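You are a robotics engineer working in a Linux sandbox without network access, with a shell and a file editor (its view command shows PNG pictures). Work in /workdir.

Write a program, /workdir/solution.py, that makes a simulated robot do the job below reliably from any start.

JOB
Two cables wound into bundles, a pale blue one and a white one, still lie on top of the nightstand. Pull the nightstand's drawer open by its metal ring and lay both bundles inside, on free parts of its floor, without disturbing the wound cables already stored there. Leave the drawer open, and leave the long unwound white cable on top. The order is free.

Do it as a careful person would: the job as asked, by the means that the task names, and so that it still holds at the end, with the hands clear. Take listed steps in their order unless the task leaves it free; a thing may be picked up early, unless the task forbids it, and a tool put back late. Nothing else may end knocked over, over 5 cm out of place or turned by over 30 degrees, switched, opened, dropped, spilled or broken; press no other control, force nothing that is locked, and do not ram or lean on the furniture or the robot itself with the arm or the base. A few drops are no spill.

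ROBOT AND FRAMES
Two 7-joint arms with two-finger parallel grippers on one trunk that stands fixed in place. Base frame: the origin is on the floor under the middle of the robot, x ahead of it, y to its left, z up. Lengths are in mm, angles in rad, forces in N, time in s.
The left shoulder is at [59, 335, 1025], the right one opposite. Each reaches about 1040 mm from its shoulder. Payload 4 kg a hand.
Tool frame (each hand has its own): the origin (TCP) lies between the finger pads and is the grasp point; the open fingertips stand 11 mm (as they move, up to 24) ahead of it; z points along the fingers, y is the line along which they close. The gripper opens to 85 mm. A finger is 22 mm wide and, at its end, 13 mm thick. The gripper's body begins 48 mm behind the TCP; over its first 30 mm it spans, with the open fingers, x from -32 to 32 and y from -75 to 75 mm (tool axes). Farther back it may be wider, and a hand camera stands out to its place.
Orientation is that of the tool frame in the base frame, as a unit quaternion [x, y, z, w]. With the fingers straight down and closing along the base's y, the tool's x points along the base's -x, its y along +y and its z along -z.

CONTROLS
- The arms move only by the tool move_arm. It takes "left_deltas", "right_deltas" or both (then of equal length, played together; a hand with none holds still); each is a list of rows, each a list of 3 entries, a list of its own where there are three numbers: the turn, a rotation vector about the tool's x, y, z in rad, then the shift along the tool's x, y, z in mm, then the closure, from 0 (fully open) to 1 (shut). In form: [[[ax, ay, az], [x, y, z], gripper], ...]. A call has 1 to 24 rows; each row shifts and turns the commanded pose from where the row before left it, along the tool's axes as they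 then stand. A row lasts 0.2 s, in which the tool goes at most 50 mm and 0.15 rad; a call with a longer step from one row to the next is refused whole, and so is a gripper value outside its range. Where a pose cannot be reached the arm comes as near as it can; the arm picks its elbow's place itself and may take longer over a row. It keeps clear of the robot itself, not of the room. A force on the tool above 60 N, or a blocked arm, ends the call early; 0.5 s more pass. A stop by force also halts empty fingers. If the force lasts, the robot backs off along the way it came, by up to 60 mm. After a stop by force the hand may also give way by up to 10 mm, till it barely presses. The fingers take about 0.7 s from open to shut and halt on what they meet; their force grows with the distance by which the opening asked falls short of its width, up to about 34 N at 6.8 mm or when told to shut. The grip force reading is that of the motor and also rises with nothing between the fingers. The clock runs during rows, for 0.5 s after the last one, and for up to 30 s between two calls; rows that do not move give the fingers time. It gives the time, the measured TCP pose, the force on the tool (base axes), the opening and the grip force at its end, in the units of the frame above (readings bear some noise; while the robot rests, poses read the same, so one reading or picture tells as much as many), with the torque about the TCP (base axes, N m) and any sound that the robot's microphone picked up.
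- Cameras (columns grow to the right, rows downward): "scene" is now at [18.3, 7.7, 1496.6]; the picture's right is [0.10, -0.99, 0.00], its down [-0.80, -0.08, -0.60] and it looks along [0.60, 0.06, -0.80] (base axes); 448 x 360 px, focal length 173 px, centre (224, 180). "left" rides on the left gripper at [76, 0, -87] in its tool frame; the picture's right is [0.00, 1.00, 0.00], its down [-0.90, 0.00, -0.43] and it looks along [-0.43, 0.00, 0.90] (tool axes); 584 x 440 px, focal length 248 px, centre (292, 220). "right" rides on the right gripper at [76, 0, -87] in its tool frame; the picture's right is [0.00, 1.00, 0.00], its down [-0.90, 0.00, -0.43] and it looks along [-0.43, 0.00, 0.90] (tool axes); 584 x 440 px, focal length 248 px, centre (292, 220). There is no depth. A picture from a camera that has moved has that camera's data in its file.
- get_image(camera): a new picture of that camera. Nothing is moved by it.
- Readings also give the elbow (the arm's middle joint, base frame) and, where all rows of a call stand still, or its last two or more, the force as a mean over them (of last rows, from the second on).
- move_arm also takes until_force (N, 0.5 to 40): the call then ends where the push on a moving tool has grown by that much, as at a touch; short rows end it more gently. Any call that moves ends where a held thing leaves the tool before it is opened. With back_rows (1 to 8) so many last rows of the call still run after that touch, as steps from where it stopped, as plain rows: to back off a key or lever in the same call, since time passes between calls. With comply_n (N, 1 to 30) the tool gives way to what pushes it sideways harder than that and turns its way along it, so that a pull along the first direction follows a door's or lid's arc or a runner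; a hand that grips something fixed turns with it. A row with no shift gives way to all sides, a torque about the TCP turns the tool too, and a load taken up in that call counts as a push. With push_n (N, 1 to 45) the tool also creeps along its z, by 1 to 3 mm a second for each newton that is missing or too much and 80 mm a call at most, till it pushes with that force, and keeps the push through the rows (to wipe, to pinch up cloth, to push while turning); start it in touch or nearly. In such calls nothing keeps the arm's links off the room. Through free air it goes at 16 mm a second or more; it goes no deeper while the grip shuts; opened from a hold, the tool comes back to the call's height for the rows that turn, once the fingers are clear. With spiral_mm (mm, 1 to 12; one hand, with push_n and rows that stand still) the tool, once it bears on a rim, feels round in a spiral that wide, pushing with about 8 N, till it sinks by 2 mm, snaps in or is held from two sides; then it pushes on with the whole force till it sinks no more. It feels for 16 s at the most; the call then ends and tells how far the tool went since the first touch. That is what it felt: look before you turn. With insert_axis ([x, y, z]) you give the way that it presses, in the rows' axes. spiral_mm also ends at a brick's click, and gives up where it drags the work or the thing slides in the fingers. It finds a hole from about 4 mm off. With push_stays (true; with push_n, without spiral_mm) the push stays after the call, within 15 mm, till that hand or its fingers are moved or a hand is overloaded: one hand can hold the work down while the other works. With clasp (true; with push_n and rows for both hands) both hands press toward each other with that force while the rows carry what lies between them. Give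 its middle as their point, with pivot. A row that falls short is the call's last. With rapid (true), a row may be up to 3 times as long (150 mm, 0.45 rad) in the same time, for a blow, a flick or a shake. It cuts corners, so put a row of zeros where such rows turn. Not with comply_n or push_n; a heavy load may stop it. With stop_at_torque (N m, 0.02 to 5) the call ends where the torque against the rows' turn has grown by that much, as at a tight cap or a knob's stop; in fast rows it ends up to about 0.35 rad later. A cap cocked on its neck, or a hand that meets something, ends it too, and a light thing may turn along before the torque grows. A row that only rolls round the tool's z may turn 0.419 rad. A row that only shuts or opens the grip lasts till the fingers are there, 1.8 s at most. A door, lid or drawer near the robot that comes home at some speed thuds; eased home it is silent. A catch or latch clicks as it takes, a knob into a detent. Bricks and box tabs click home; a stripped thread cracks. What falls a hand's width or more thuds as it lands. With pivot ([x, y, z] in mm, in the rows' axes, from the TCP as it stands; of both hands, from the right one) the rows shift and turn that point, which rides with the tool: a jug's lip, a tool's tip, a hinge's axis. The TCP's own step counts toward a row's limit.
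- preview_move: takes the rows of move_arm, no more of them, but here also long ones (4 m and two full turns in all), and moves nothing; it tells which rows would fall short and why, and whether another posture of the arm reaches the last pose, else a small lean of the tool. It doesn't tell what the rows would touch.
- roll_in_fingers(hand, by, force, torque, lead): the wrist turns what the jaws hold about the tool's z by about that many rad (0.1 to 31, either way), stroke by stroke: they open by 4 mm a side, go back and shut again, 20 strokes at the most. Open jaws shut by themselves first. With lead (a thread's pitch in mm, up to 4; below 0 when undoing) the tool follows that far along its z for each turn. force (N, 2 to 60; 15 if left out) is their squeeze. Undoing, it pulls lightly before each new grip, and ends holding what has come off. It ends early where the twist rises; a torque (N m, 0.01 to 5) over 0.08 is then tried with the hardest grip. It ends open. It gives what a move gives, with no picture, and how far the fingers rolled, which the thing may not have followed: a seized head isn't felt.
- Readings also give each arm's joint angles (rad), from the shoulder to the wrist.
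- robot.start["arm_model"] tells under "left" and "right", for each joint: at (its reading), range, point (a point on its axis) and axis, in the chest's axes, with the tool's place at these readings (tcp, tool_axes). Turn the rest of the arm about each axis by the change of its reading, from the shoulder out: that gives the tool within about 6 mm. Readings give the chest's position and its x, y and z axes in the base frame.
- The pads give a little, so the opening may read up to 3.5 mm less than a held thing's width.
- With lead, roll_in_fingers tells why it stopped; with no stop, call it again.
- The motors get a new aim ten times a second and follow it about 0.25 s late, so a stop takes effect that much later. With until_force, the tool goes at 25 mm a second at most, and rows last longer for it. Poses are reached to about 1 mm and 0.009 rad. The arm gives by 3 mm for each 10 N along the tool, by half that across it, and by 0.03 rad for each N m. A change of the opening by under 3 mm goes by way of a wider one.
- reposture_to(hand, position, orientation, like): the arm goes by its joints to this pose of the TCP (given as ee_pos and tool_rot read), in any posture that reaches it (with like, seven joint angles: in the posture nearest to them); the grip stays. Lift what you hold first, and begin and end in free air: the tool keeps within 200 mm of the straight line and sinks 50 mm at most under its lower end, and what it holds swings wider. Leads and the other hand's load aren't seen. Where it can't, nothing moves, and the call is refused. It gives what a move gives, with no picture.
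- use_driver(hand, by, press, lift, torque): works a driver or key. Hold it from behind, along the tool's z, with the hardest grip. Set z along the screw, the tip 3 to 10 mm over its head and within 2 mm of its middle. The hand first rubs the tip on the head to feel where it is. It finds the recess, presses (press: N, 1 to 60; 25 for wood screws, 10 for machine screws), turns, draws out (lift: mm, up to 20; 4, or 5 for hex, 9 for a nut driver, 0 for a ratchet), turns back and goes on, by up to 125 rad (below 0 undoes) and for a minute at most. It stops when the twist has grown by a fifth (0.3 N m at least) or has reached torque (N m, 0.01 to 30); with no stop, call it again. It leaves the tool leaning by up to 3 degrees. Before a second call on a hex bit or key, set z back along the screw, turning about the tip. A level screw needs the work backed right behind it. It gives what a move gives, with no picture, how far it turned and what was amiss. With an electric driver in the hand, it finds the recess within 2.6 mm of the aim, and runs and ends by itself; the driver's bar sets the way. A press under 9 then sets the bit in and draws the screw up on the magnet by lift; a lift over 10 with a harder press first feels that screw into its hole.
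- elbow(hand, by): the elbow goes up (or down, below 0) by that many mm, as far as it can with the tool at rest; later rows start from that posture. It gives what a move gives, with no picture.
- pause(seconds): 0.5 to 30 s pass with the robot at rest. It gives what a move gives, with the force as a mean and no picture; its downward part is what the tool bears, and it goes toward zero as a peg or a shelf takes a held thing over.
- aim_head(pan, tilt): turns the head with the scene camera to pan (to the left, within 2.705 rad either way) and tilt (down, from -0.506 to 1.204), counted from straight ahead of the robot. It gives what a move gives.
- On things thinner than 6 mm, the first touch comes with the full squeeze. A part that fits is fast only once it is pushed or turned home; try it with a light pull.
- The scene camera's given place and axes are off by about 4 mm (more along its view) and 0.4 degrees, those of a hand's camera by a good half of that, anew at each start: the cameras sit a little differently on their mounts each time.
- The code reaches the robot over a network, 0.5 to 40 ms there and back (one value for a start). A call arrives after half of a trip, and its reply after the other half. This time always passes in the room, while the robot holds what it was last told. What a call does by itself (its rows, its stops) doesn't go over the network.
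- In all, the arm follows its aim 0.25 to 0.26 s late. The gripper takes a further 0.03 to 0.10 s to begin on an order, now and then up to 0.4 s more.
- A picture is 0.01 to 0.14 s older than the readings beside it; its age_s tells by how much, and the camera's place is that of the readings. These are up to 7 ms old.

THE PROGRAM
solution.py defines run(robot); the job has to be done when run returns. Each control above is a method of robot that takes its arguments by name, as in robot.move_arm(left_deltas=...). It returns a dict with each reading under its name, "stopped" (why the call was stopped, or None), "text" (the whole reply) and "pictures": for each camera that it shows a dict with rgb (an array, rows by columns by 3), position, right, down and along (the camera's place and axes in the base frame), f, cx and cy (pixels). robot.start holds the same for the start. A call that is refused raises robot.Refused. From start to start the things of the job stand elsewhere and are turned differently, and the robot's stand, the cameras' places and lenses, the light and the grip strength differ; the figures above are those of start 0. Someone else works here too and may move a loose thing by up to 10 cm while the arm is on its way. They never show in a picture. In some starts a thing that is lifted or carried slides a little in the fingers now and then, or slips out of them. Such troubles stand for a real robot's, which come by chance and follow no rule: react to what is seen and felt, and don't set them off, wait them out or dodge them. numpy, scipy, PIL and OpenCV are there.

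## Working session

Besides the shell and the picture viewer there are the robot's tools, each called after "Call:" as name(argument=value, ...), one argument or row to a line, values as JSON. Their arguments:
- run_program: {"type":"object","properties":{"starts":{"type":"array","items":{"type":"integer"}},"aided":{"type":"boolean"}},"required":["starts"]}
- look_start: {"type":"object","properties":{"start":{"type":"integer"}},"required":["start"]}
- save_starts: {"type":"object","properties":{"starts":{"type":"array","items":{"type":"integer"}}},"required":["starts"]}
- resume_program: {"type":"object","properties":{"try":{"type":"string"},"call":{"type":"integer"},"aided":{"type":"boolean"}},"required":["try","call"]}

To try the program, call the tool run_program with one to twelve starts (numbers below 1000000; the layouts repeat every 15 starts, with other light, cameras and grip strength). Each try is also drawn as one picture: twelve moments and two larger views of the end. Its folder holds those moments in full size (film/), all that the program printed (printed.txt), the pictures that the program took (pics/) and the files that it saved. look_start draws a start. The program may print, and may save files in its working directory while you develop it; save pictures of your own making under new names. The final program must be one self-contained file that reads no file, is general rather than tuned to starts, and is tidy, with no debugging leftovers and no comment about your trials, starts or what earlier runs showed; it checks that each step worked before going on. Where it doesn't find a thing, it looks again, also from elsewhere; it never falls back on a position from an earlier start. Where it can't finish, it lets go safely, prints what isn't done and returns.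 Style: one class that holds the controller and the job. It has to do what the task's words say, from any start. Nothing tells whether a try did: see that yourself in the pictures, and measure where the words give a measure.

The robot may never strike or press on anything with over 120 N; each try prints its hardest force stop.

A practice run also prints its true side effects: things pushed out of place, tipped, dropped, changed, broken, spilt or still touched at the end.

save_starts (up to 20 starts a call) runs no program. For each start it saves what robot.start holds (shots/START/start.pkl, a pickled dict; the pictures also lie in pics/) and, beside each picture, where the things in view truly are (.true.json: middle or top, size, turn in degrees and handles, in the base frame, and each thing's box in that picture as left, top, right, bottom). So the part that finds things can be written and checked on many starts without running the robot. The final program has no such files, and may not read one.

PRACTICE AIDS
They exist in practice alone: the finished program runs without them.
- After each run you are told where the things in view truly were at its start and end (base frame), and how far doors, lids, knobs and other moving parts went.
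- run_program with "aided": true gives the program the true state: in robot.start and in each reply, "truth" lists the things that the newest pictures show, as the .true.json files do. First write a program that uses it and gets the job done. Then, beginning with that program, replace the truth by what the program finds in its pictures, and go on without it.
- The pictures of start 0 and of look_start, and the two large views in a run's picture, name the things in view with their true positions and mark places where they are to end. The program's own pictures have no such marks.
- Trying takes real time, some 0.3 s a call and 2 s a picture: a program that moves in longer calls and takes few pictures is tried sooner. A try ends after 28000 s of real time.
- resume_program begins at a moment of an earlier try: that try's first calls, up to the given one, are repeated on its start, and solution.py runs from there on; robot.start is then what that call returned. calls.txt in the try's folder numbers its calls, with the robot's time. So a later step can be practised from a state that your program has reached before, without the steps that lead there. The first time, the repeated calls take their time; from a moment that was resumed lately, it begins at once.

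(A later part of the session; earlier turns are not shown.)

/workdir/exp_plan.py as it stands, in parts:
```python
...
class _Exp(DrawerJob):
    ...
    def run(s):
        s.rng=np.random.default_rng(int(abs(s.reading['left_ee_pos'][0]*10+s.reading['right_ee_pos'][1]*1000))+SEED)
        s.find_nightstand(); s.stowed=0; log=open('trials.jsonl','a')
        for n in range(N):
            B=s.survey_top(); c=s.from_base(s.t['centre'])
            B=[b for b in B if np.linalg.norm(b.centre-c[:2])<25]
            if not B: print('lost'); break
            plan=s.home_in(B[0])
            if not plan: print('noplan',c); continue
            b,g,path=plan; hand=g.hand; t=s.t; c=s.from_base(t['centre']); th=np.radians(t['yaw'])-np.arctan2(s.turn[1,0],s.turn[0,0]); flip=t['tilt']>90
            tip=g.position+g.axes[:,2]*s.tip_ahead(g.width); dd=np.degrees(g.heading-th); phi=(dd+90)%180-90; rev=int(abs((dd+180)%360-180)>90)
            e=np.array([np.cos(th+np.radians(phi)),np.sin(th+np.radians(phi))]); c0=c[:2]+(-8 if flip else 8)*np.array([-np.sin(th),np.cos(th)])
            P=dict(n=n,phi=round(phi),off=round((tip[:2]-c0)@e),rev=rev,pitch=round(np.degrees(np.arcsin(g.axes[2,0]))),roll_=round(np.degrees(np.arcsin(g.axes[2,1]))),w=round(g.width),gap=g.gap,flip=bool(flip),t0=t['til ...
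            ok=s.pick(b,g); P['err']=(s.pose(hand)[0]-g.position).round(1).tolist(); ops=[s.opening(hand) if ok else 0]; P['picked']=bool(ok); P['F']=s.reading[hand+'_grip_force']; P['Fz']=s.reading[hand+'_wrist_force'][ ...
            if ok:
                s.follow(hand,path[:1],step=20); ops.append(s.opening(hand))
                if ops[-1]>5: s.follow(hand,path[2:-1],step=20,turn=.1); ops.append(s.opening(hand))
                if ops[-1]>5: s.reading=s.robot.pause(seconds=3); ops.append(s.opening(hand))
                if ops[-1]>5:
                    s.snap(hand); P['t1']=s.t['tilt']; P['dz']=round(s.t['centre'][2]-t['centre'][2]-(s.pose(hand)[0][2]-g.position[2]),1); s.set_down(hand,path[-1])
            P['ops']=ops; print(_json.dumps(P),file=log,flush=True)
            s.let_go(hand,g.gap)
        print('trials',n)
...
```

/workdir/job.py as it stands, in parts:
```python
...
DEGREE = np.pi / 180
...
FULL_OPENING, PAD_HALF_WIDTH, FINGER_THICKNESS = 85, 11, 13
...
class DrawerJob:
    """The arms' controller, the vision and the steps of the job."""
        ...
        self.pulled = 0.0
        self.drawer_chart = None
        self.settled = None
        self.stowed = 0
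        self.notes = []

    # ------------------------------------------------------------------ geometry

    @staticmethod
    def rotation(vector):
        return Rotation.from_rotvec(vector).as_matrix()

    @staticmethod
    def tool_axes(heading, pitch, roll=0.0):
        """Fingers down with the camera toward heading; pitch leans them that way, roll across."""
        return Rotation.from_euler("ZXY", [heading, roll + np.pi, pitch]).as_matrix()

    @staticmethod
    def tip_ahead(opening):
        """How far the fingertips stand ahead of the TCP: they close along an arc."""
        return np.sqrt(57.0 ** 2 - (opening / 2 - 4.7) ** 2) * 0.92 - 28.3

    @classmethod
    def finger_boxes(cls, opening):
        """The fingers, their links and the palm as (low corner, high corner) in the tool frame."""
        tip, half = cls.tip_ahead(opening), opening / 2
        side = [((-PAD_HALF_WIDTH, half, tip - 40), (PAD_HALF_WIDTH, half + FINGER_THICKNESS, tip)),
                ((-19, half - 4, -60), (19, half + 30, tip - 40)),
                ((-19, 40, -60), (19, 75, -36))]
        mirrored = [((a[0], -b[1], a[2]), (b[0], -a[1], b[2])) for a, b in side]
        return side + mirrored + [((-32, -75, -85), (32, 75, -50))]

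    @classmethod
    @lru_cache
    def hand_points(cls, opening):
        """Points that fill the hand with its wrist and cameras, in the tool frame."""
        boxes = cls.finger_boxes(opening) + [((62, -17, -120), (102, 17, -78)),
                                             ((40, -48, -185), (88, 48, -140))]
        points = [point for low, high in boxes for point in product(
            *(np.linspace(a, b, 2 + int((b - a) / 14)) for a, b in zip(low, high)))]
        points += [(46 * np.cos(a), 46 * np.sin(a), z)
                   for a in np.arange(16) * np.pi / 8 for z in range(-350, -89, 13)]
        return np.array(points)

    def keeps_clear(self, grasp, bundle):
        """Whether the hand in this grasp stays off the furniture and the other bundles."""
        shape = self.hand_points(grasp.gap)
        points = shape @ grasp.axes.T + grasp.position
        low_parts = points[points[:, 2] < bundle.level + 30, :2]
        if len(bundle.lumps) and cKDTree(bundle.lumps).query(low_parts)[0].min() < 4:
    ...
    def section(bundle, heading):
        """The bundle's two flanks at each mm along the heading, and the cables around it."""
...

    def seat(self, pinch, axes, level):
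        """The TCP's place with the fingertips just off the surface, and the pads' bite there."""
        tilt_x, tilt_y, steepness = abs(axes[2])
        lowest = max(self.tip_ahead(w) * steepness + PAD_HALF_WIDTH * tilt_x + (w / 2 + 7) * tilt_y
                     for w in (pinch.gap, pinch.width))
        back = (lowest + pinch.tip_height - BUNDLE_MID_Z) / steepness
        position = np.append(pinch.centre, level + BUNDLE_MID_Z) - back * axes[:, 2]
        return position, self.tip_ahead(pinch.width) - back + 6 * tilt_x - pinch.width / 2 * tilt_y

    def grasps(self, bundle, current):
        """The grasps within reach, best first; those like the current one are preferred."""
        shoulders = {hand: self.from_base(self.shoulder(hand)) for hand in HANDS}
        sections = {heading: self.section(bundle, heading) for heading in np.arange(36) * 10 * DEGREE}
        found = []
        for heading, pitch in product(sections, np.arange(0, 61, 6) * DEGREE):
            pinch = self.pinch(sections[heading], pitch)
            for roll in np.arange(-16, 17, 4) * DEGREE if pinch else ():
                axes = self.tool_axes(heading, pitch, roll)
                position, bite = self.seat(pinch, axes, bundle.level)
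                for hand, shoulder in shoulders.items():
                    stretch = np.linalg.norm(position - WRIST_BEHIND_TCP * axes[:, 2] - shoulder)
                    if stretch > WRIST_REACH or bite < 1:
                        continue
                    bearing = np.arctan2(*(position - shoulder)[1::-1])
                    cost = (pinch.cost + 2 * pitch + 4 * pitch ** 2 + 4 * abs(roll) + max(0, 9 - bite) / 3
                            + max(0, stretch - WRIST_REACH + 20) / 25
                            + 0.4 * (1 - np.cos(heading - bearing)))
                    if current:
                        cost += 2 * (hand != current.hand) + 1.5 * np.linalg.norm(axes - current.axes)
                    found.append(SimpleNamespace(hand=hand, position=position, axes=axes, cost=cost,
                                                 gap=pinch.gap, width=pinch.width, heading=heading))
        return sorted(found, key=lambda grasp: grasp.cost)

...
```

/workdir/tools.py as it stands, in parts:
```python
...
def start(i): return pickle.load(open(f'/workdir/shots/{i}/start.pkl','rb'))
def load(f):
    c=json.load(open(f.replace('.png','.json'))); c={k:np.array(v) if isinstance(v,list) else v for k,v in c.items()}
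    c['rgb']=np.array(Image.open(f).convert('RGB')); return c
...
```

View /workdir/v/a.png

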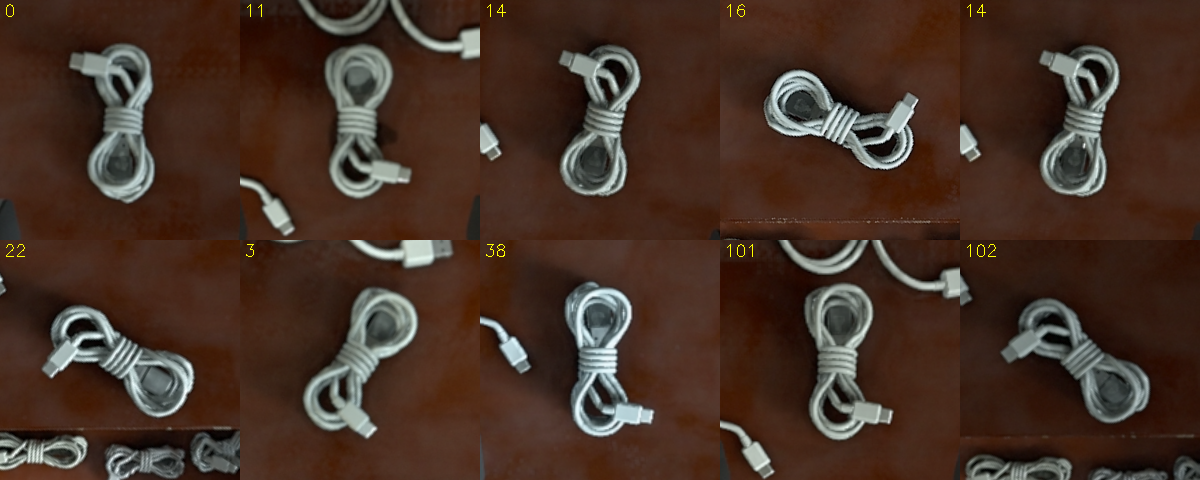

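```bash
cd /workdir && python - <<'E'
s=open('job.py').read()
a=s.index('    @staticmethod\n    def section(bundle, heading):')
b=s.index('    def seat(self, pinch, axes, level):')
new='''    @staticmethod
    def pinch(bundle, heading):
        """The best pinch with the pads along heading, or None: flat, central and out of notches."""
        frame = np.array([[np.cos(heading), -np.sin(heading)], [np.sin(heading), np.cos(heading)]])
        along, across = ((bundle.points - bundle.centre) @ frame).T
        others = (bundle.others - bundle.centre) @ frame
        stations, index = np.unique(2 * np.round(along / 2), return_inverse=True)
        flanks = np.full((2, len(stations)), -np.inf)
        np.maximum.at(flanks[0], index, across)
        np.maximum.at(flanks[1], index, -across)
        options = []
        for offset in range(-16, 17, 2):
            under, near = (abs(stations - offset) <= PAD_HALF_WIDTH + margin for margin in (0, 7))
            if under.sum() < PAD_HALF_WIDTH:
                continue
            pads = flanks[:, under].max(axis=1)
            recess = flanks[:, near].max(axis=1) - pads
            play = pads[:, None] - flanks[:, under]
            slack = np.minimum(play, 8).mean(axis=1)
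            skew = abs(stations[under][play[0] < 1.5, None] - stations[under][play[1] < 1.5]).min()
            width, middle = pads.sum(), (pads[0] - pads[1]) / 2
            needed = width + 2 * recess.max()
            gap = min(round(needed) + 16, FULL_OPENING)
            outside = abs(others - (offset, middle)) - (17, gap / 2 + FINGER_THICKNESS)
            room = outside.max(axis=1).min(initial=20)
            if needed < FULL_OPENING - 6:
                options.append(SimpleNamespace(
                    cost=(slack.min() + slack.sum() / 2 + skew / 4 + recess.max() / 3 + abs(offset) / 12
                          + np.clip(6 - room, 0, 20) / 3),
                    centre=bundle.centre + frame @ (offset, middle),
                    width=width, gap=gap, tip_height=0.5 if room > 0 else 5.0))
        return min(options, key=lambda option: option.cost, default=None)

'''
s=s[:a]+new+s[b:]
s=s.replace('''        sections = {heading: self.section(bundle, heading) for heading in np.arange(36) * 10 * DEGREE}
        found = []
        for heading, pitch in product(sections, np.arange(0, 61, 6) * DEGREE):
            pinch = self.pinch(sections[heading], pitch)
''','''        pinches = {heading: self.pinch(bundle, heading) for heading in np.arange(72) * 5 * DEGREE}
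        found = []
        for (heading, pinch), pitch in product(pinches.items(), np.arange(0, 61, 6) * DEGREE):
''')
open('job.py','w').write(s)
E
cat > t_land.py <<'E'
import pickle,numpy as np,job,sys
M=pickle.load(open('masks.pkl','rb')); J=job.DrawerJob
for L,who in ((74,'home_in'),(96,'home_in'),(74,'survey_top')):
    S=[m for m in M if abs(m['L']-L)<3 and m['who']==who]; print(L,who,len(S))
    for phi in range(-50,130,5):
        C=[];O=[];W=[];G=[]
        for m in S:
            b=m['b']; b.others=b.others[:0]; h=m['th']+np.radians(phi); p=J.pinch(b,h)
            if p:
                c0=m['ct'][:2]+8*np.array([-np.sin(m['th']),np.cos(m['th'])])*(L==74)
                C.append(p.cost); O.append((p.centre-c0)@[np.cos(h),np.sin(h)]); W.append(p.width); G.append(p.gap)
        if C and np.min(C)<7: print(f'  phi {phi:4} n{len(C):3} cost {np.min(C):.1f} {np.median(C):.1f} {np.max(C):.1f} off {np.min(O):.0f} {np.median(O):.0f} {np.max(O):.0f} w {np.min(W):.0f} {np.median(W):.0f} {np.max(W):.0f} gap {np.median(G):.0f}')
E
python t_land.py
```

```text
74 home_in 21
  phi  -45 n 19 cost 5.0 5.9 11.6 off 6 20 24 w 45 47 79 gap 64
  phi  -40 n 21 cost 4.4 5.0 6.0 off 16 18 24 w 45 47 49 gap 63
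  phi  -35 n 21 cost 4.0 4.6 5.7 off 15 18 21 w 46 47 49 gap 63
  phi  -30 n 21 cost 3.3 4.2 5.2 off 17 20 23 w 46 47 48 gap 63
  phi  -25 n 21 cost 3.1 3.7 4.9 off 17 19 22 w 46 47 48 gap 63
  phi  -20 n 21 cost 3.1 3.7 4.8 off 17 19 22 w 46 47 48 gap 63
  phi  -15 n 21 cost 3.7 4.0 5.2 off 16 19 22 w 46 47 48 gap 63
  phi  -10 n 21 cost 4.1 4.4 5.2 off 16 18 21 w 46 47 48 gap 65
  phi   -5 n 21 cost 3.6 4.7 5.5 off 15 18 21 w 45 48 49 gap 66
  phi    0 n 21 cost 4.4 4.9 5.8 off 15 17 21 w 45 49 50 gap 67
  phi    5 n 21 cost 3.8 4.8 5.5 off 15 17 20 w 46 50 51 gap 67
  phi   10 n 21 cost 3.9 4.5 5.7 off 13 16 20 w 48 51 53 gap 67
  phi   15 n 21 cost 4.6 5.0 6.9 off 14 16 19 w 49 51 53 gap 72
  phi   20 n 21 cost 6.5 8.0 10.3 off -15 16 18 w 47 52 55 gap 76
  phi   40 n 21 cost 6.2 8.2 10.2 off -11 -8 -5 w 69 73 75 gap 85
  phi   45 n 21 cost 4.6 6.1 8.4 off -12 -8 -6 w 71 75 77 gap 85
  phi   50 n 21 cost 3.5 4.4 6.0 off -9 -7 -4 w 72 75 78 gap 85
  phi   55 n 21 cost 2.9 3.5 4.8 off -9 -7 -4 w 72 75 78 gap 85
  phi   60 n 21 cost 2.3 3.4 4.1 off -10 -7 -4 w 72 75 77 gap 85
  phi   65 n 21 cost 2.7 3.3 3.9 off -11 -7 -2 w 72 75 77 gap 85
  phi   70 n 21 cost 2.9 3.6 4.6 off -13 -9 -3 w 72 75 77 gap 85
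  phi   75 n 21 cost 3.1 3.8 5.3 off -15 -10 8 w 68 74 76 gap 85
  phi   80 n 21 cost 3.0 3.9 4.5 off -17 -4 10 w 68 72 75 gap 85
  phi   85 n 21 cost 2.7 3.6 6.4 off -19 -0 6 w 69 71 75 gap 85
  phi   90 n 20 cost 2.8 4.1 6.8 off -19 -14 5 w 70 74 76 gap 85
  phi   95 n 19 cost 3.6 5.1 6.7 off -18 -5 5 w 73 75 78 gap 85
  phi  100 n 13 cost 3.8 5.7 9.0 off -15 -2 9 w 74 77 79 gap 85
  phi  105 n  4 cost 3.7 4.7 10.6 off -6 -3 14 w 73 78 79 gap 85
96 home_in 19
  phi  -25 n 19 cost 6.1 10.5 12.1 off 10 14 19 w 44 46 46 gap 68
  phi  -20 n 19 cost 4.9 6.0 6.7 off 10 14 19 w 42 43 45 gap 64
  phi  -15 n 19 cost 5.2 6.0 6.7 off -22 11 16 w 39 41 56 gap 60
  phi  -10 n 19 cost 5.7 6.4 7.2 off -19 3 11 w 34 38 54 gap 60
  phi   -5 n 19 cost 3.7 4.4 6.1 off -9 0 5 w 27 28 34 gap 56
  phi    0 n 19 cost 2.4 2.9 4.0 off -5 -2 2 w 25 26 27 gap 52
  phi    5 n 19 cost 3.5 4.0 5.2 off -5 -1 4 w 26 28 30 gap 54
  phi   10 n 19 cost 5.3 6.0 6.8 off -10 7 12 w 32 35 37 gap 59
  phi   15 n 19 cost 5.5 6.1 6.6 off -15 14 19 w 37 40 42 gap 60
  phi   20 n 19 cost 4.9 6.1 6.8 off -18 18 20 w 37 42 43 gap 63
74 survey_top 20
  phi  -45 n  7 cost 4.9 6.2 7.5 off 19 23 25 w 46 50 56 gap 70
  phi  -40 n 18 cost 3.9 5.4 10.6 off -3 19 25 w 47 49 76 gap 66
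  phi  -35 n 20 cost 3.8 4.7 6.5 off 15 18 28 w 47 49 57 gap 66
  phi  -30 n 20 cost 3.5 4.3 6.5 off 16 19 28 w 47 50 56 gap 66
  phi  -25 n 20 cost 2.9 3.7 11.9 off 16 19 27 w 47 49 65 gap 65
  phi  -20 n 20 cost 2.8 3.7 10.1 off 16 19 27 w 47 49 70 gap 65
  phi  -15 n 20 cost 2.9 4.1 10.6 off 16 19 25 w 47 49 72 gap 65
  phi  -10 n 20 cost 3.2 4.4 10.3 off 15 18 28 w 47 49 75 gap 67
  phi   -5 n 20 cost 3.2 5.0 10.0 off 0 17 27 w 42 49 76 gap 68
  phi    0 n 20 cost 4.1 5.0 8.7 off 1 17 27 w 43 50 76 gap 68
  phi    5 n 20 cost 4.0 4.9 8.6 off 5 17 26 w 46 52 78 gap 70
  phi   10 n 20 cost 3.9 5.0 8.9 off 13 17 26 w 50 53 78 gap 72
  phi   15 n 20 cost 3.4 7.1 10.8 off -15 16 25 w 41 54 77 gap 78
  phi   20 n 20 cost 5.3 9.8 12.6 off -13 14 24 w 52 55 75 gap 84
  phi   30 n 18 cost 6.5 10.0 11.7 off -18 -12 16 w 58 61 67 gap 85
  phi   35 n 18 cost 4.3 10.1 12.2 off -20 -6 5 w 58 73 76 gap 85
  phi   40 n 18 cost 3.5 7.5 9.1 off -13 -7 6 w 68 76 78 gap 85
  phi   45 n 17 cost 3.5 5.1 7.5 off -15 -7 7 w 68 77 79 gap 85
  phi   50 n 14 cost 3.0 4.1 8.9 off -12 -6 6 w 69 78 79 gap 85
  phi   55 n 14 cost 2.5 3.3 14.4 off -12 -4 14 w 65 78 79 gap 85
  phi   60 n 13 cost 2.0 3.2 5.9 off -16 -5 -2 w 76 78 79 gap 85
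  phi   65 n 14 cost 2.2 3.5 4.8 off -15 -8 -4 w 77 78 79 gap 85
  phi   70 n 19 cost 3.0 4.0 7.6 off -16 -9 13 w 69 77 79 gap 85
  phi   75 n 18 cost 3.0 4.0 7.9 off -17 -6 12 w 71 76 79 gap 85
  phi   80 n 19 cost 2.6 3.7 6.7 off -20 -3 9 w 70 74 79 gap 85
  phi   85 n 18 cost 1.7 3.4 7.9 off -21 -6 7 w 71 75 79 gap 85
  phi   90 n 17 cost 2.5 3.7 10.1 off -21 -6 13 w 73 75 79 gap 85
  phi   95 n  9 cost 2.3 4.4 8.1 off -19 -0 7 w 74 75 79 gap 85
  phi  100 n  5 cost 2.9 9.1 9.8 off -15 11 13 w 73 74 78 gap 85
```

```bash
cd /workdir && python - <<'E'
s=open('job.py').read()
s=s.replace('''            needed = width + 2 * recess.max()
''','''            hollow = 1 - np.sum(abs(along - offset) < PAD_HALF_WIDTH) / (2 * PAD_HALF_WIDTH * width)
            needed = width + 2 * recess.max()
''')
s=s.replace('''                    cost=(slack.min() + slack.sum() / 2 + skew / 4 + recess.max() / 3 + abs(offset) / 12
                          + np.clip(6 - room, 0, 20) / 3),''','''                    cost=(slack.min() + slack.sum() / 2 + skew / 4 + recess.max() / 3 + abs(offset) / 12
                          + 12 * hollow + np.clip(6 - room, 0, 20) / 3), dbg=(slack.min(),slack.max(),skew,recess.max(),offset,hollow),''')
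open('job.py','w').write(s)
s=open('t_land.py').read()
s=s.replace("C=[];O=[]","D=[];C=[];O=[]").replace("C.append(p.cost);","D.append(p.dbg); C.append(p.cost);").replace("gap {np.median(G):.0f}')","gap {np.median(G):.0f}',np.median(D,0).round(2))").replace(",(74,'survey_top')","").replace("<7","<8.5")
open('t_land.py','w').write(s)
E
python t_land.py
```

```text
74 home_in 21
  phi  -45 n 19 cost 6.2 7.4 16.4 off 6 20 24 w 45 47 79 gap 64 [ 1.86  3.43  0.    0.   16.    0.14]
  phi  -40 n 21 cost 5.2 6.1 7.3 off 16 18 22 w 45 47 49 gap 63 [ 1.77  2.57  0.    0.   14.    0.09]
  phi  -35 n 21 cost 4.6 5.4 6.7 off 15 18 21 w 46 47 49 gap 63 [ 1.67  2.2   0.    0.   14.    0.07]
  phi  -30 n 21 cost 3.7 5.0 6.1 off 17 19 23 w 46 47 48 gap 63 [ 1.19  2.21  0.    0.   16.    0.06]
  phi  -25 n 21 cost 3.6 4.4 5.8 off 17 19 22 w 46 47 48 gap 63 [ 0.92  1.94  0.    0.   16.    0.05]
  phi  -20 n 21 cost 3.6 4.3 5.7 off 17 19 22 w 46 47 48 gap 63 [ 0.98  1.88  0.    0.   16.    0.05]
  phi  -15 n 21 cost 4.2 4.7 6.1 off 16 19 22 w 46 47 48 gap 63 [ 1.17  1.78  0.    0.   16.    0.05]
  phi  -10 n 21 cost 4.6 5.0 6.1 off 16 18 21 w 46 47 48 gap 65 [ 1.32  1.63  0.    1.01 16.    0.05]
  phi   -5 n 21 cost 4.0 5.4 6.4 off 15 18 21 w 45 48 49 gap 66 [ 1.28  2.06  0.    1.47 16.    0.06]
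  phi    0 n 21 cost 5.0 5.9 6.8 off 15 17 21 w 45 49 50 gap 67 [ 1.16  3.22  0.    0.82 16.    0.08]
  phi    5 n 21 cost 4.6 5.9 6.7 off 13 17 20 w 46 50 51 gap 67 [ 1.01  3.84  0.    0.   16.    0.09]
  phi   10 n 21 cost 4.8 5.7 7.1 off 13 16 20 w 48 51 53 gap 67 [ 0.7   3.9   0.    0.27 16.    0.1 ]
  phi   15 n 21 cost 5.7 6.2 8.2 off 14 16 19 w 49 51 53 gap 72 [ 0.58  3.91  0.    2.58 16.    0.1 ]
  phi   20 n 21 cost 7.9 9.5 12.1 off -15 16 19 w 35 53 55 gap 76 [ 1.68  3.83  2.    4.02 16.    0.13]
  phi   45 n 21 cost 7.0 9.1 11.4 off -8 -6 -2 w 71 75 77 gap 85 [ 2.01  4.82  2.    0.   -4.    0.22]
  phi   50 n 21 cost 5.1 6.6 8.3 off -9 -5 -2 w 72 75 78 gap 85 [ 1.78  3.71  0.    0.   -2.    0.16]
  phi   55 n 21 cost 4.1 5.2 6.7 off -8 -5 -2 w 72 75 78 gap 85 [ 1.21  3.17  0.    0.   -2.    0.13]
  phi   60 n 21 cost 3.3 4.7 5.6 off -8 -5 -2 w 72 75 77 gap 85 [ 1.1   3.16  0.    0.   -2.    0.11]
  phi   65 n 21 cost 3.8 4.7 5.2 off -9 -6 -2 w 72 75 77 gap 85 [ 0.96  3.39  0.    0.   -2.    0.11]
  phi   70 n 21 cost 4.6 5.2 5.9 off -10 -7 -3 w 72 75 77 gap 85 [ 0.98  3.99  0.    0.   -4.    0.11]
  phi   75 n 21 cost 4.3 5.5 7.7 off -12 -6 8 w 68 74 76 gap 85 [ 0.87  4.42  0.    0.   -2.    0.11]
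  phi   80 n 21 cost 3.9 4.9 6.2 off -5 -0 5 w 67 70 74 gap 85 [1.23 2.29 0.   2.28 4.   0.05]
  phi   85 n 21 cost 3.1 4.3 7.6 off -5 2 6 w 69 70 74 gap 85 [1.2  1.97 0.   1.33 6.   0.04]
  phi   90 n 20 cost 3.0 5.4 8.2 off -5 3 6 w 70 73 75 gap 85 [1.38 2.52 0.   1.76 6.   0.06]
  phi   95 n 19 cost 4.3 6.3 8.0 off -6 0 5 w 73 75 78 gap 85 [1.59 2.92 2.   1.43 4.   0.07]
  phi  100 n 13 cost 5.0 6.9 12.2 off -11 -1 9 w 74 77 79 gap 85 [1.74 3.78 4.   0.46 2.   0.1 ]
  phi  105 n  4 cost 5.4 6.7 15.1 off -6 -2 14 w 73 78 79 gap 85 [1.98 3.06 0.   0.24 1.   0.17]
96 home_in 19
  phi  -25 n 19 cost 7.4 12.1 13.9 off 10 14 19 w 44 46 46 gap 68 [ 2.02  3.72 12.    3.54 16.    0.14]
  phi  -20 n 19 cost 6.3 7.6 8.5 off 10 14 19 w 42 43 45 gap 64 [ 1.15  4.07  0.    2.62 16.    0.14]
  phi  -15 n 19 cost 7.0 8.1 9.2 off 8 13 17 w 39 42 44 gap 60 [ 1.48  4.5   0.    1.14 14.    0.16]
  phi  -10 n 19 cost 8.2 8.9 9.8 off -0 5 16 w 30 35 43 gap 60 [1.31 5.47 0.   4.27 6.   0.19]
  phi   -5 n 19 cost 4.5 5.4 8.2 off -9 0 5 w 27 28 34 gap 56 [0.69 2.56 0.   5.62 0.   0.1 ]
  phi    0 n 19 cost 2.8 3.4 4.8 off -5 -2 2 w 25 26 27 gap 52 [ 0.43  1.08  0.    4.74 -2.    0.03]
  phi    5 n 19 cost 4.3 4.9 6.4 off -5 -1 3 w 26 27 30 gap 54 [ 0.83  1.61  0.    5.48 -2.    0.07]
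  phi   10 n 19 cost 7.4 8.3 9.2 off -10 5 9 w 32 34 37 gap 58 [1.03 5.47 0.   4.01 4.   0.18]
  phi   15 n 19 cost 7.3 8.4 8.7 off -15 14 20 w 36 40 43 gap 60 [ 1.3   4.82  0.    1.51 14.    0.17]
  phi   20 n 19 cost 6.3 7.6 8.7 off -18 18 20 w 37 42 43 gap 63 [ 1.27  4.16  0.    2.61 16.    0.14]
```

```bash
cd /workdir && python - <<'E'
s=open('job.py').read()
s=s.replace('''                    cost=(slack.min() + slack.sum() / 2 + skew / 4 + recess.max() / 3 + abs(offset) / 12
                          + 12 * hollow + np.clip(6 - room, 0, 20) / 3), dbg=(slack.min(),slack.max(),skew,recess.max(),offset,hollow),''','''                    cost=(slack.sum() + slack.min() / 2 + skew / 4 + recess.max() / 3 + abs(offset) / 12
                          + 12 * hollow + np.clip(6 - room, 0, 20) / 3),''')
open('job.py','w').write(s)
E
cat > t_pinch.py <<'E'
from tools import *
import job,time,sys
M=pickle.load(open('masks.pkl','rb'))
for m in M:
    if m['who']!='home_in': continue
    j=job.DrawerJob(NS(start=start(m['n']%15))); j.origin,j.turn,j.pulled=m['origin'],m['turn'],283; b=m['b']; th=m['th']; ct=m['ct']; L=m['L']
    t0=time.time(); G=[g for g in j.grasps(b,None)[:40] if j.keeps_clear(g,b)]; dt=time.time()-t0
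    if not G: print(m['n'],L,'none'); continue
    g=G[0]; tip=g.position+g.axes[:,2]*j.tip_ahead(g.width); dd=np.degrees(g.heading-th); phi=(dd+60)%180-60; rev=int(abs((dd+180)%360-180)>90)
    e=np.array([np.cos(th+np.radians(phi)),np.sin(th+np.radians(phi))]); c0=ct[:2]+8*np.array([-np.sin(th),np.cos(th)])*(L==74)
    print(L,m['n'],g.hand,f'phi {phi:4.0f} off {(tip[:2]-c0)@e:4.0f} rev {rev} head {np.degrees(g.heading):4.0f} pitch {np.degrees(np.arcsin(g.axes[2,0])):3.0f} roll {np.degrees(np.arcsin(g.axes[2,1])):3.0f} w {g.width:.0f} gap {g.gap} cost {g.cost:.1f} {dt:.1f}s')
E
python t_pinch.py | sort -n
```

```text
74 0 left phi   83 off    7 rev 0 head  315 pitch  30 roll   0 w 70 gap 85 cost 7.2 0.6s
74 101 left phi  -29 off   18 rev 1 head    0 pitch   0 roll   0 w 47 gap 63 cost 3.8 0.7s
74 102 left phi  -17 off   16 rev 1 head  350 pitch  12 roll   0 w 47 gap 63 cost 5.9 0.9s
74 102 left phi  -22 off   16 rev 1 head  345 pitch  12 roll   0 w 47 gap 63 cost 6.4 0.8s
74 103 left phi  -16 off   21 rev 0 head  335 pitch  -0 roll   0 w 47 gap 64 cost 4.8 0.8s
74 103 left phi  -25 off   21 rev 0 head  325 pitch   0 roll   0 w 47 gap 63 cost 5.2 1.1s
74 105 left phi  -26 off   19 rev 1 head   25 pitch  24 roll   0 w 48 gap 64 cost 7.2 0.7s
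74 106 left phi   88 off   -1 rev 1 head    0 pitch   6 roll   0 w 74 gap 85 cost 4.2 0.9s
74 106 left phi   88 off   -4 rev 1 head    0 pitch   6 roll   0 w 73 gap 85 cost 3.5 0.7s
74 107 left phi  -13 off   22 rev 0 head   40 pitch  12 roll   0 w 47 gap 63 cost 5.9 0.9s
74 11 left phi  -28 off   19 rev 1 head    0 pitch   0 roll   0 w 47 gap 63 cost 4.4 0.6s
74 110 left phi   83 off    4 rev 0 head   20 pitch  12 roll   0 w 71 gap 85 cost 5.8 0.7s
74 111 left phi   -5 off   15 rev 0 head  270 pitch   0 roll   0 w 45 gap 65 cost 5.1 0.9s
74 14 left phi  -20 off   18 rev 1 head  315 pitch   0 roll   0 w 46 gap 62 cost 4.3 0.6s
74 14 left phi  -20 off   19 rev 1 head  315 pitch   0 roll   0 w 47 gap 63 cost 4.6 0.7s
74 16 left phi   83 off    4 rev 1 head  355 pitch   6 roll   0 w 69 gap 85 cost 5.7 0.6s
74 22 left phi   87 off    0 rev 0 head  350 pitch  18 roll   0 w 72 gap 85 cost 6.6 0.6s
74 27 left phi  -21 off   17 rev 1 head  345 pitch  12 roll   0 w 47 gap 63 cost 5.8 0.6s
74 3 left phi   91 off    2 rev 1 head  335 pitch   6 roll   0 w 74 gap 85 cost 5.2 0.6s
74 38 left phi   82 off    1 rev 0 head   45 pitch  12 roll   0 w 69 gap 85 cost 5.2 0.7s
74 38 left phi  -23 off   19 rev 0 head  300 pitch   0 roll   0 w 46 gap 62 cost 6.8 0.6s
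96 0 right phi    3 off   -6 rev 1 head    0 pitch  36 roll   0 w 27 gap 55 cost 8.4 0.5s
96 101 left phi    2 off    2 rev 0 head    0 pitch  30 roll   0 w 26 gap 50 cost 6.0 0.7s
96 102 right phi    0 off   -4 rev 1 head   45 pitch  24 roll   0 w 25 gap 51 cost 4.8 0.6s
96 102 right phi    0 off   -6 rev 1 head   45 pitch  24 roll   0 w 25 gap 51 cost 4.5 0.6s
96 103 right phi    2 off   -5 rev 1 head   60 pitch  12 roll   0 w 26 gap 51 cost 4.5 0.7s
96 103 right phi    3 off   -4 rev 1 head   60 pitch  12 roll   0 w 26 gap 52 cost 4.6 0.6s
96 105 right phi   -1 off   -9 rev 1 head  355 pitch  36 roll   0 w 28 gap 55 cost 8.2 0.5s
96 106 right phi    0 off    0 rev 0 head   65 pitch  18 roll   4 w 27 gap 52 cost 5.9 0.5s
96 106 right phi   -0 off    2 rev 0 head   65 pitch  18 roll   4 w 28 gap 53 cost 6.6 0.5s
96 107 right phi    2 off   -2 rev 0 head  295 pitch  -0 roll -12 w 26 gap 51 cost 5.8 0.7s
96 11 left phi    3 off    3 rev 0 head    0 pitch  36 roll   0 w 26 gap 54 cost 6.1 0.6s
96 110 right phi   -3 off    0 rev 0 head   75 pitch  24 roll   4 w 26 gap 53 cost 7.3 0.5s
96 111 right phi    3 off   -3 rev 1 head   40 pitch  12 roll   0 w 25 gap 52 cost 4.5 0.7s
96 14 left phi    3 off   -2 rev 1 head  350 pitch   0 roll   0 w 27 gap 52 cost 5.1 0.5s
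96 14 left phi    3 off   -4 rev 1 head  350 pitch   0 roll   0 w 25 gap 50 cost 3.9 0.6s
96 16 right phi   -0 off   -1 rev 0 head   65 pitch  18 roll   4 w 25 gap 51 cost 5.5 0.4s
96 22 right phi    4 off   -1 rev 1 head   60 pitch  12 roll   0 w 26 gap 53 cost 5.2 0.5s
96 3 right phi    0 off   -1 rev 0 head  325 pitch  30 roll  -8 w 27 gap 52 cost 8.6 0.5s
96 38 right phi    1 off    5 rev 0 head    0 pitch  18 roll   0 w 26 gap 52 cost 5.2 0.6s
```

```bash
cd /workdir && sed -i 's/phi=(dd+90)%180-90/phi=(dd+60)%180-60/' exp_plan.py && cat job.py exp_plan.py > solution.py
```

```text
(no output)
```

Call:
run_program(
  starts=[103,102,22,105,106,13],
  aided=true,
)

```text
start 103: the program ran to its end; ended at 574 s after 432 calls; force stops 0; side effects: none; picture: runs/017_start103/film.png
truly, at the start (base frame, mm): nightstand drawer middle [850.0, 51.0, 419.0], slid to 0.0 (shut 0.0, open 300.0); wound cable middle [697.0, 169.0, 529.0], turned -10.0 degrees; wound cable middle [714.0, -28.0, 534.0], turned -123.0 degrees; nightstand drawer ring middle [658.0, 51.0, 435.0], turned to 0.0 degrees (shut 0.0, open 100.0); handset middle [514.0, -527.0, 606.0], turned -90.0 degrees
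truly, at the end (base frame, mm): nightstand drawer middle [850.0, 51.0, 419.0], slid to 0.0 (shut 0.0, open 300.0); wound cable middle [731.0, 180.0, 529.0], turned -15.0 degrees; wound cable middle [714.0, -28.0, 534.0], turned -123.0 degrees; small plug middle [768.0, 54.0, 523.0], turned 123.0 degrees; nightstand drawer ring middle [658.0, 51.0, 435.0], turned to 0.0 degrees (shut 0.0, open 100.0); charging cable middle [950.0, 80.0, 523.0]; handset middle [514.0, -527.0, 606.0], turned -90.0 degrees; star key middle [473.0, -584.0, 585.0], slid to -0.0 (shut 0.0, open 2.0); seven key middle [497.0, -584.0, 585.0], slid to -0.0 (shut 0.0, open 2.0); four key middle [521.0, -584.0, 585.0], slid to -0.0 (shut 0.0, open 2.0); telephone middle [515.0, -575.0, 571.0], turned -90.0 degrees; one key middle [545.0, -584.0, 585.0], slid to -0.0 (shut 0.0, open 2.0); zero key middle [473.0, -606.0, 585.0], slid to -0.0 (shut 0.0, open 2.0); eight key middle [497.0, -606.0, 585.0], slid to -0.0 (shut 0.0, open 2.0); five key middle [521.0, -606.0, 585.0], slid to -0.0 (shut 0.0, open 2.0); two key middle [545.0, -606.0, 585.0], slid to -0.0 (shut 0.0, open 2.0)
truly, parts that move: nightstand drawer slides from 0 (shut) to 300 (open) mm: 0 at the start, 0 to 0 on the way, 0 at the end; nightstand drawer ring turns from 0 (shut) to 100 (open) degrees: 0 at the start, 0 to 0 on the way, 0 at the end; room light switch turns from -4 (shut) to 4 (open) degrees: 4.5 at the start, 4.5 to 4.5 on the way, 4.5 at the end; hall light switch turns from -4 (shut) to 4 (open) degrees: 4.5 at the start, 4.5 to 4.5 on the way, 4.5 at the end; please clean switch turns from -4 (shut) to 4 (open) degrees: -4.5 at the start, -4.5 to -4.5 on the way, -4.5 at the end; do not disturb switch turns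 from -4 (shut) to 4 (open) degrees: -4.5 at the start, -4.5 to -4.5 on the way, -4.5 at the end; star key slides from 0 (shut) to 2 (open) mm: -0 at the start, -0 to -0 on the way, -0 at the end; seven key slides from 0 (shut) to 2 (open) mm: -0 at the start, -0 to -0 on the way, -0 at the end
trials 19

start 102: the program ran to its end; ended at 577 s after 435 calls; force stops 0; side effects: none; picture: runs/017_start102/film.png
truly, at the start (base frame, mm): nightstand drawer middle [950.0, -49.0, 419.0], slid to 0.0 (shut 0.0, open 300.0); wound cable middle [805.0, 157.0, 529.0], turned -174.0 degrees; wound cable middle [815.0, -126.0, 534.0], turned -136.0 degrees
truly, at the end (base frame, mm): nightstand drawer middle [950.0, -49.0, 419.0], slid to 0.0 (shut 0.0, open 300.0); wound cable middle [802.0, 168.0, 529.0], turned 2.0 degrees; wound cable middle [815.0, -126.0, 534.0], turned -136.0 degrees; small plug middle [868.0, -46.0, 523.0], turned 123.0 degrees; charging cable middle [1050.0, -20.0, 523.0]; handset middle [614.0, -627.0, 606.0], turned -90.0 degrees; do not disturb switch middle [1191.0, 73.0, 788.0], turned to -4.5 degrees (shut -4.0, open 4.0); star key middle [573.0, -684.0, 585.0], slid to -0.0 (shut 0.0, open 2.0); handset cord middle [372.0, -683.0, 559.0]; please clean switch middle [1191.0, 42.0, 788.0], turned to -4.5 degrees (shut -4.0, open 4.0); seven key middle [597.0, -684.0, 585.0], slid to -0.0 (shut 0.0, open 2.0)
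truly, parts that move: nightstand drawer slides from 0 (shut) to 300 (open) mm: 0 at the start, 0 to 0 on the way, 0 at the end; nightstand drawer ring turns from 0 (shut) to 100 (open) degrees: 0 at the start, 0 to 0 on the way, 0 at the end; room light switch turns from -4 (shut) to 4 (open) degrees: 4.5 at the start, 4.5 to 4.5 on the way, 4.5 at the end; hall light switch turns from -4 (shut) to 4 (open) degrees: 4.5 at the start, 4.5 to 4.5 on the way, 4.5 at the end; please clean switch turns from -4 (shut) to 4 (open) degrees: -4.5 at the start, -4.5 to -4.5 on the way, -4.5 at the end; do not disturb switch turns from -4 (shut) to 4 (open) degrees: -4.5 at the start, -4.5 to -4.5 on the way, -4.5 at the end; star key slides from 0 (shut) to 2 (open) mm: -0 at the start, -0 to -0 on the way, -0 at the end; seven key slides from 0 (shut) to 2 (open) mm: -0 at the start, -0 to -0 on the way, -0 at the end
trials 19

start 22: the program ran to its end; ended at 240 s after 172 calls; force stops 0; side effects: none; picture: runs/017_start22/film.png
truly, at the start (base frame, mm): nightstand drawer middle [900.0, -50.0, 419.0], slid to 0.0 (shut 0.0, open 300.0); wound cable middle [740.0, 14.0, 529.0], turned -97.0 degrees; wound cable middle [761.0, -126.0, 534.0], turned -124.0 degrees
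truly, at the end (base frame, mm): nightstand drawer middle [900.0, -50.0, 419.0], slid to 0.0 (shut 0.0, open 300.0); wound cable middle [729.0, 164.0, 529.0], turned -66.0 degrees; wound cable middle [761.0, -126.0, 534.0], turned -124.0 degrees; small plug middle [818.0, -47.0, 523.0], turned 123.0 degrees; wide plug middle [933.0, -182.0, 524.0], turned -171.0 degrees; nightstand drawer ring middle [708.0, -50.0, 435.0], turned to 0.0 degrees (shut 0.0, open 100.0); handset middle [564.0, -627.0, 606.0], turned -90.0 degrees; charging cable middle [1000.0, -21.0, 523.0]; star key middle [523.0, -684.0, 585.0], slid to -0.0 (shut 0.0, open 2.0); seven key middle [547.0, -684.0, 585.0], slid to -0.0 (shut 0.0, open 2.0); four key middle [571.0, -684.0, 585.0], slid to -0.0 (shut 0.0, open 2.0); telephone middle [565.0, -675.0, 571.0], turned -90.0 degrees; zero key middle [523.0, -706.0, 585.0], slid to -0.0 (shut 0.0, open 2.0); one key middle [595.0, -684.0, 585.0], slid to -0.0 (shut 0.0, open 2.0); eight key middle [547.0, -706.0, 585.0], slid to -0.0 (shut 0.0, open 2.0); handset cord middle [322.0, -683.0, 559.0]
truly, parts that move: nightstand drawer slides from 0 (shut) to 300 (open) mm: 0 at the start, 0 to 0 on the way, 0 at the end; nightstand drawer ring turns from 0 (shut) to 100 (open) degrees: 0 at the start, 0 to 0 on the way, 0 at the end; room light switch turns from -4 (shut) to 4 (open) degrees: 4.5 at the start, 4.5 to 4.5 on the way, 4.5 at the end; hall light switch turns from -4 (shut) to 4 (open) degrees: 4.5 at the start, 4.5 to 4.5 on the way, 4.5 at the end; wall bed lamp switch turns from -4 (shut) to 4 (open) degrees: -4.5 at the start, -4.5 to -4.5 on the way, -4.5 at the end; window bed lamp switch turns from -4 (shut) to 4 (open) degrees: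 -4.5 at the start, -4.5 to -4.5 on the way, -4.5 at the end; night light switch turns from -4 (shut) to 4 (open) degrees: -4.5 at the start, -4.5 to -4.5 on the way, -4.5 at the end; please clean switch turns from -4 (shut) to 4 (open) degrees: -4.5 at the start, -4.5 to -4.5 on the way, -4.5 at the end
lost
trials 8

start 105: the program ran to its end; ended at 586 s after 441 calls; force stops 0; side effects: none; picture: runs/017_start105/film.png
truly, at the start (base frame, mm): nightstand drawer middle [950.0, 50.0, 419.0], slid to 0.0 (shut 0.0, open 300.0); wound cable middle [833.0, 158.0, 529.0], turned -129.0 degrees; wound cable middle [853.0, -48.0, 534.0], turned 176.0 degrees; handset middle [614.0, -527.0, 606.0], turned -90.0 degrees; telephone middle [615.0, -575.0, 571.0], turned -90.0 degrees
truly, at the end (base frame, mm): nightstand drawer middle [950.0, 50.0, 419.0], slid to 0.0 (shut 0.0, open 300.0); wound cable middle [823.0, 215.0, 529.0], turned -6.0 degrees; wound cable middle [853.0, -48.0, 534.0], turned 176.0 degrees; small plug middle [868.0, 53.0, 523.0], turned 123.0 degrees; charging cable middle [1050.0, 79.0, 523.0]; handset middle [614.0, -527.0, 606.0], turned -90.0 degrees; star key middle [573.0, -584.0, 585.0], slid to -0.0 (shut 0.0, open 2.0); handset cord middle [372.0, -583.0, 559.0]; seven key middle [597.0, -584.0, 585.0], slid to -0.0 (shut 0.0, open 2.0); zero key middle [573.0, -606.0, 585.0], slid to -0.0 (shut 0.0, open 2.0); four key middle [621.0, -584.0, 585.0], slid to -0.0 (shut 0.0, open 2.0); eight key middle [597.0, -606.0, 585.0], slid to -0.0 (shut 0.0, open 2.0); telephone middle [615.0, -575.0, 571.0], turned -90.0 degrees; hash key middle [573.0, -628.0, 585.0], slid to -0.0 (shut 0.0, open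 2.0); one key middle [645.0, -584.0, 585.0], slid to -0.0 (shut 0.0, open 2.0); five key middle [621.0, -606.0, 585.0], slid to -0.0 (shut 0.0, open 2.0)
truly, parts that move: nightstand drawer slides from 0 (shut) to 300 (open) mm: 0 at the start, 0 to 0 on the way, 0 at the end; nightstand drawer ring turns from 0 (shut) to 100 (open) degrees: 0 at the start, 0 to 0 on the way, 0 at the end; room light switch turns from -4 (shut) to 4 (open) degrees: 4.5 at the start, 4.5 to 4.5 on the way, 4.5 at the end; hall light switch turns from -4 (shut) to 4 (open) degrees: 4.5 at the start, 4.5 to 4.5 on the way, 4.5 at the end; wall bed lamp switch turns from -4 (shut) to 4 (open) degrees: -4.5 at the start, -4.5 to -4.5 on the way, -4.5 at the end; please clean switch turns from -4 (shut) to 4 (open) degrees: -4.5 at the start, -4.5 to -4.5 on the way, -4.5 at the end; night light switch turns from -4 (shut) to 4 (open) degrees: -4.5 at the start, -4.5 to -4.5 on the way, -4.5 at the end; do not disturb switch turns from -4 (shut) to 4 (open) degrees: -4.5 at the start, -4.5 to -4.5 on the way, -4.5 at the end
trials 19

start 106: the program ran to its end; ended at 546 s after 421 calls; force stops 0; side effects: none; picture: runs/017_start106/film.png
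truly, at the start (base frame, mm): nightstand drawer middle [900.0, 50.0, 419.0], slid to 0.0 (shut 0.0, open 300.0); wound cable middle [778.0, 248.0, 529.0], turned 92.0 degrees; wound cable middle [789.0, -46.0, 534.0], turned 65.0 degrees; handset middle [564.0, -527.0, 606.0], turned -90.0 degrees; nightstand drawer ring middle [708.0, 50.0, 435.0], turned to 0.0 degrees (shut 0.0, open 100.0); telephone middle [565.0, -575.0, 571.0], turned -90.0 degrees
truly, at the end (base frame, mm): nightstand drawer middle [900.0, 50.0, 419.0], slid to 0.0 (shut 0.0, open 300.0); wound cable middle [758.0, 264.0, 529.0], turned 17.0 degrees; wound cable middle [789.0, -46.0, 534.0], turned 65.0 degrees; nightstand drawer ring middle [708.0, 50.0, 435.0], turned to 0.0 degrees (shut 0.0, open 100.0); handset middle [564.0, -527.0, 606.0], turned -90.0 degrees; charging cable middle [1000.0, 79.0, 523.0]; star key middle [523.0, -584.0, 585.0], slid to -0.0 (shut 0.0, open 2.0); seven key middle [547.0, -584.0, 585.0], slid to -0.0 (shut 0.0, open 2.0); four key middle [571.0, -584.0, 585.0], slid to -0.0 (shut 0.0, open 2.0); zero key middle [523.0, -606.0, 585.0], slid to -0.0 (shut 0.0, open 2.0); telephone middle [565.0, -575.0, 571.0], turned -90.0 degrees; eight key middle [547.0, -606.0, 585.0], slid to -0.0 (shut 0.0, open 2.0); one key middle [595.0, -584.0, 585.0], slid to -0.0 (shut 0.0, open 2.0); five key middle [571.0, -606.0, 585.0], slid to -0.0 (shut 0.0, open 2.0); hash key middle [523.0, -628.0, 585.0], slid to -0.0 (shut 0.0, open 2.0); handset cord middle [322.0, -583.0, 559.0]
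truly, parts that move: nightstand drawer slides from 0 (shut) to 300 (open) mm: 0 at the start, 0 to 0 on the way, 0 at the end; nightstand drawer ring turns from 0 (shut) to 100 (open) degrees: 0 at the start, 0 to 0 on the way, 0 at the end; room light switch turns from -4 (shut) to 4 (open) degrees: 4.5 at the start, 4.5 to 4.5 on the way, 4.5 at the end; hall light switch turns from -4 (shut) to 4 (open) degrees: 4.5 at the start, 4.5 to 4.5 on the way, 4.5 at the end; please clean switch turns from -4 (shut) to 4 (open) degrees: -4.5 at the start, -4.5 to -4.5 on the way, -4.5 at the end; do not disturb switch turns from -4 (shut) to 4 (open) degrees: -4.5 at the start, -4.5 to -4.5 on the way, -4.5 at the end; star key slides from 0 (shut) to 2 (open) mm: -0 at the start, -0 to -0 on the way, -0 at the end; seven key slides from 0 (shut) to 2 (open) mm: -0 at the start, -0 to -0 on the way, -0 at the end
trials 19

start 13: the program ran to its end; ended at 604 s after 424 calls; force stops 0; side effects: none; picture: runs/017_start13/film.png
truly, at the start (base frame, mm): nightstand drawer middle [850.0, 50.0, 419.0], slid to 0.0 (shut 0.0, open 300.0); wound cable middle [697.0, 169.0, 529.0], turned -10.0 degrees; wound cable middle [714.0, -28.0, 534.0], turned -123.0 degrees; handset middle [514.0, -527.0, 606.0], turned -90.0 degrees; nightstand drawer ring middle [658.0, 50.0, 435.0], turned to 0.0 degrees (shut 0.0, open 100.0); telephone middle [515.0, -575.0, 571.0], turned -90.0 degrees; wide plug middle [883.0, -82.0, 524.0], turned -171.0 degrees; telephone line middle [819.0, -429.0, 544.0]
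truly, at the end (base frame, mm): nightstand drawer middle [850.0, 50.0, 419.0], slid to 0.0 (shut 0.0, open 300.0); wound cable middle [728.0, 263.0, 529.0], turned 5.0 degrees; wound cable middle [714.0, -28.0, 534.0], turned -123.0 degrees; charging cable middle [950.0, 79.0, 523.0]; handset middle [514.0, -527.0, 606.0], turned -90.0 degrees; nightstand drawer ring middle [658.0, 50.0, 435.0], turned to 0.0 degrees (shut 0.0, open 100.0); star key middle [473.0, -584.0, 585.0], slid to -0.0 (shut 0.0, open 2.0); seven key middle [497.0, -584.0, 585.0], slid to -0.0 (shut 0.0, open 2.0); four key middle [521.0, -584.0, 585.0], slid to -0.0 (shut 0.0, open 2.0); telephone middle [515.0, -575.0, 571.0], turned -90.0 degrees; one key middle [545.0, -584.0, 585.0], slid to -0.0 (shut 0.0, open 2.0); zero key middle [473.0, -606.0, 585.0], slid to -0.0 (shut 0.0, open 2.0); eight key middle [497.0, -606.0, 585.0], slid to -0.0 (shut 0.0, open 2.0); five key middle [521.0, -606.0, 585.0], slid to -0.0 (shut 0.0, open 2.0); two key middle [545.0, -606.0, 585.0], slid to -0.0 (shut 0.0, open 2.0); hash key middle [473.0, -628.0, 585.0], slid to -0.0 (shut 0.0, open 2.0)
truly, parts that move: nightstand drawer slides from 0 (shut) to 300 (open) mm: 0 at the start, 0 to 0 on the way, 0 at the end; nightstand drawer ring turns from 0 (shut) to 100 (open) degrees: 0 at the start, 0 to 0 on the way, 0 at the end; room light switch turns from -4 (shut) to 4 (open) degrees: 4.5 at the start, 4.5 to 4.5 on the way, 4.5 at the end; hall light switch turns from -4 (shut) to 4 (open) degrees: 4.5 at the start, 4.5 to 4.5 on the way, 4.5 at the end; please clean switch turns from -4 (shut) to 4 (open) degrees: -4.5 at the start, -4.5 to -4.5 on the way, -4.5 at the end; do not disturb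 switch turns from -4 (shut) to 4 (open) degrees: -4.5 at the start, -4.5 to -4.5 on the way, -4.5 at the end; star key slides from 0 (shut) to 2 (open) mm: -0 at the start, -0 to -0 on the way, -0 at the end; seven key slides from 0 (shut) to 2 (open) mm: -0 at the start, -0 to -0 on the way, -0 at the end
trials 19
```

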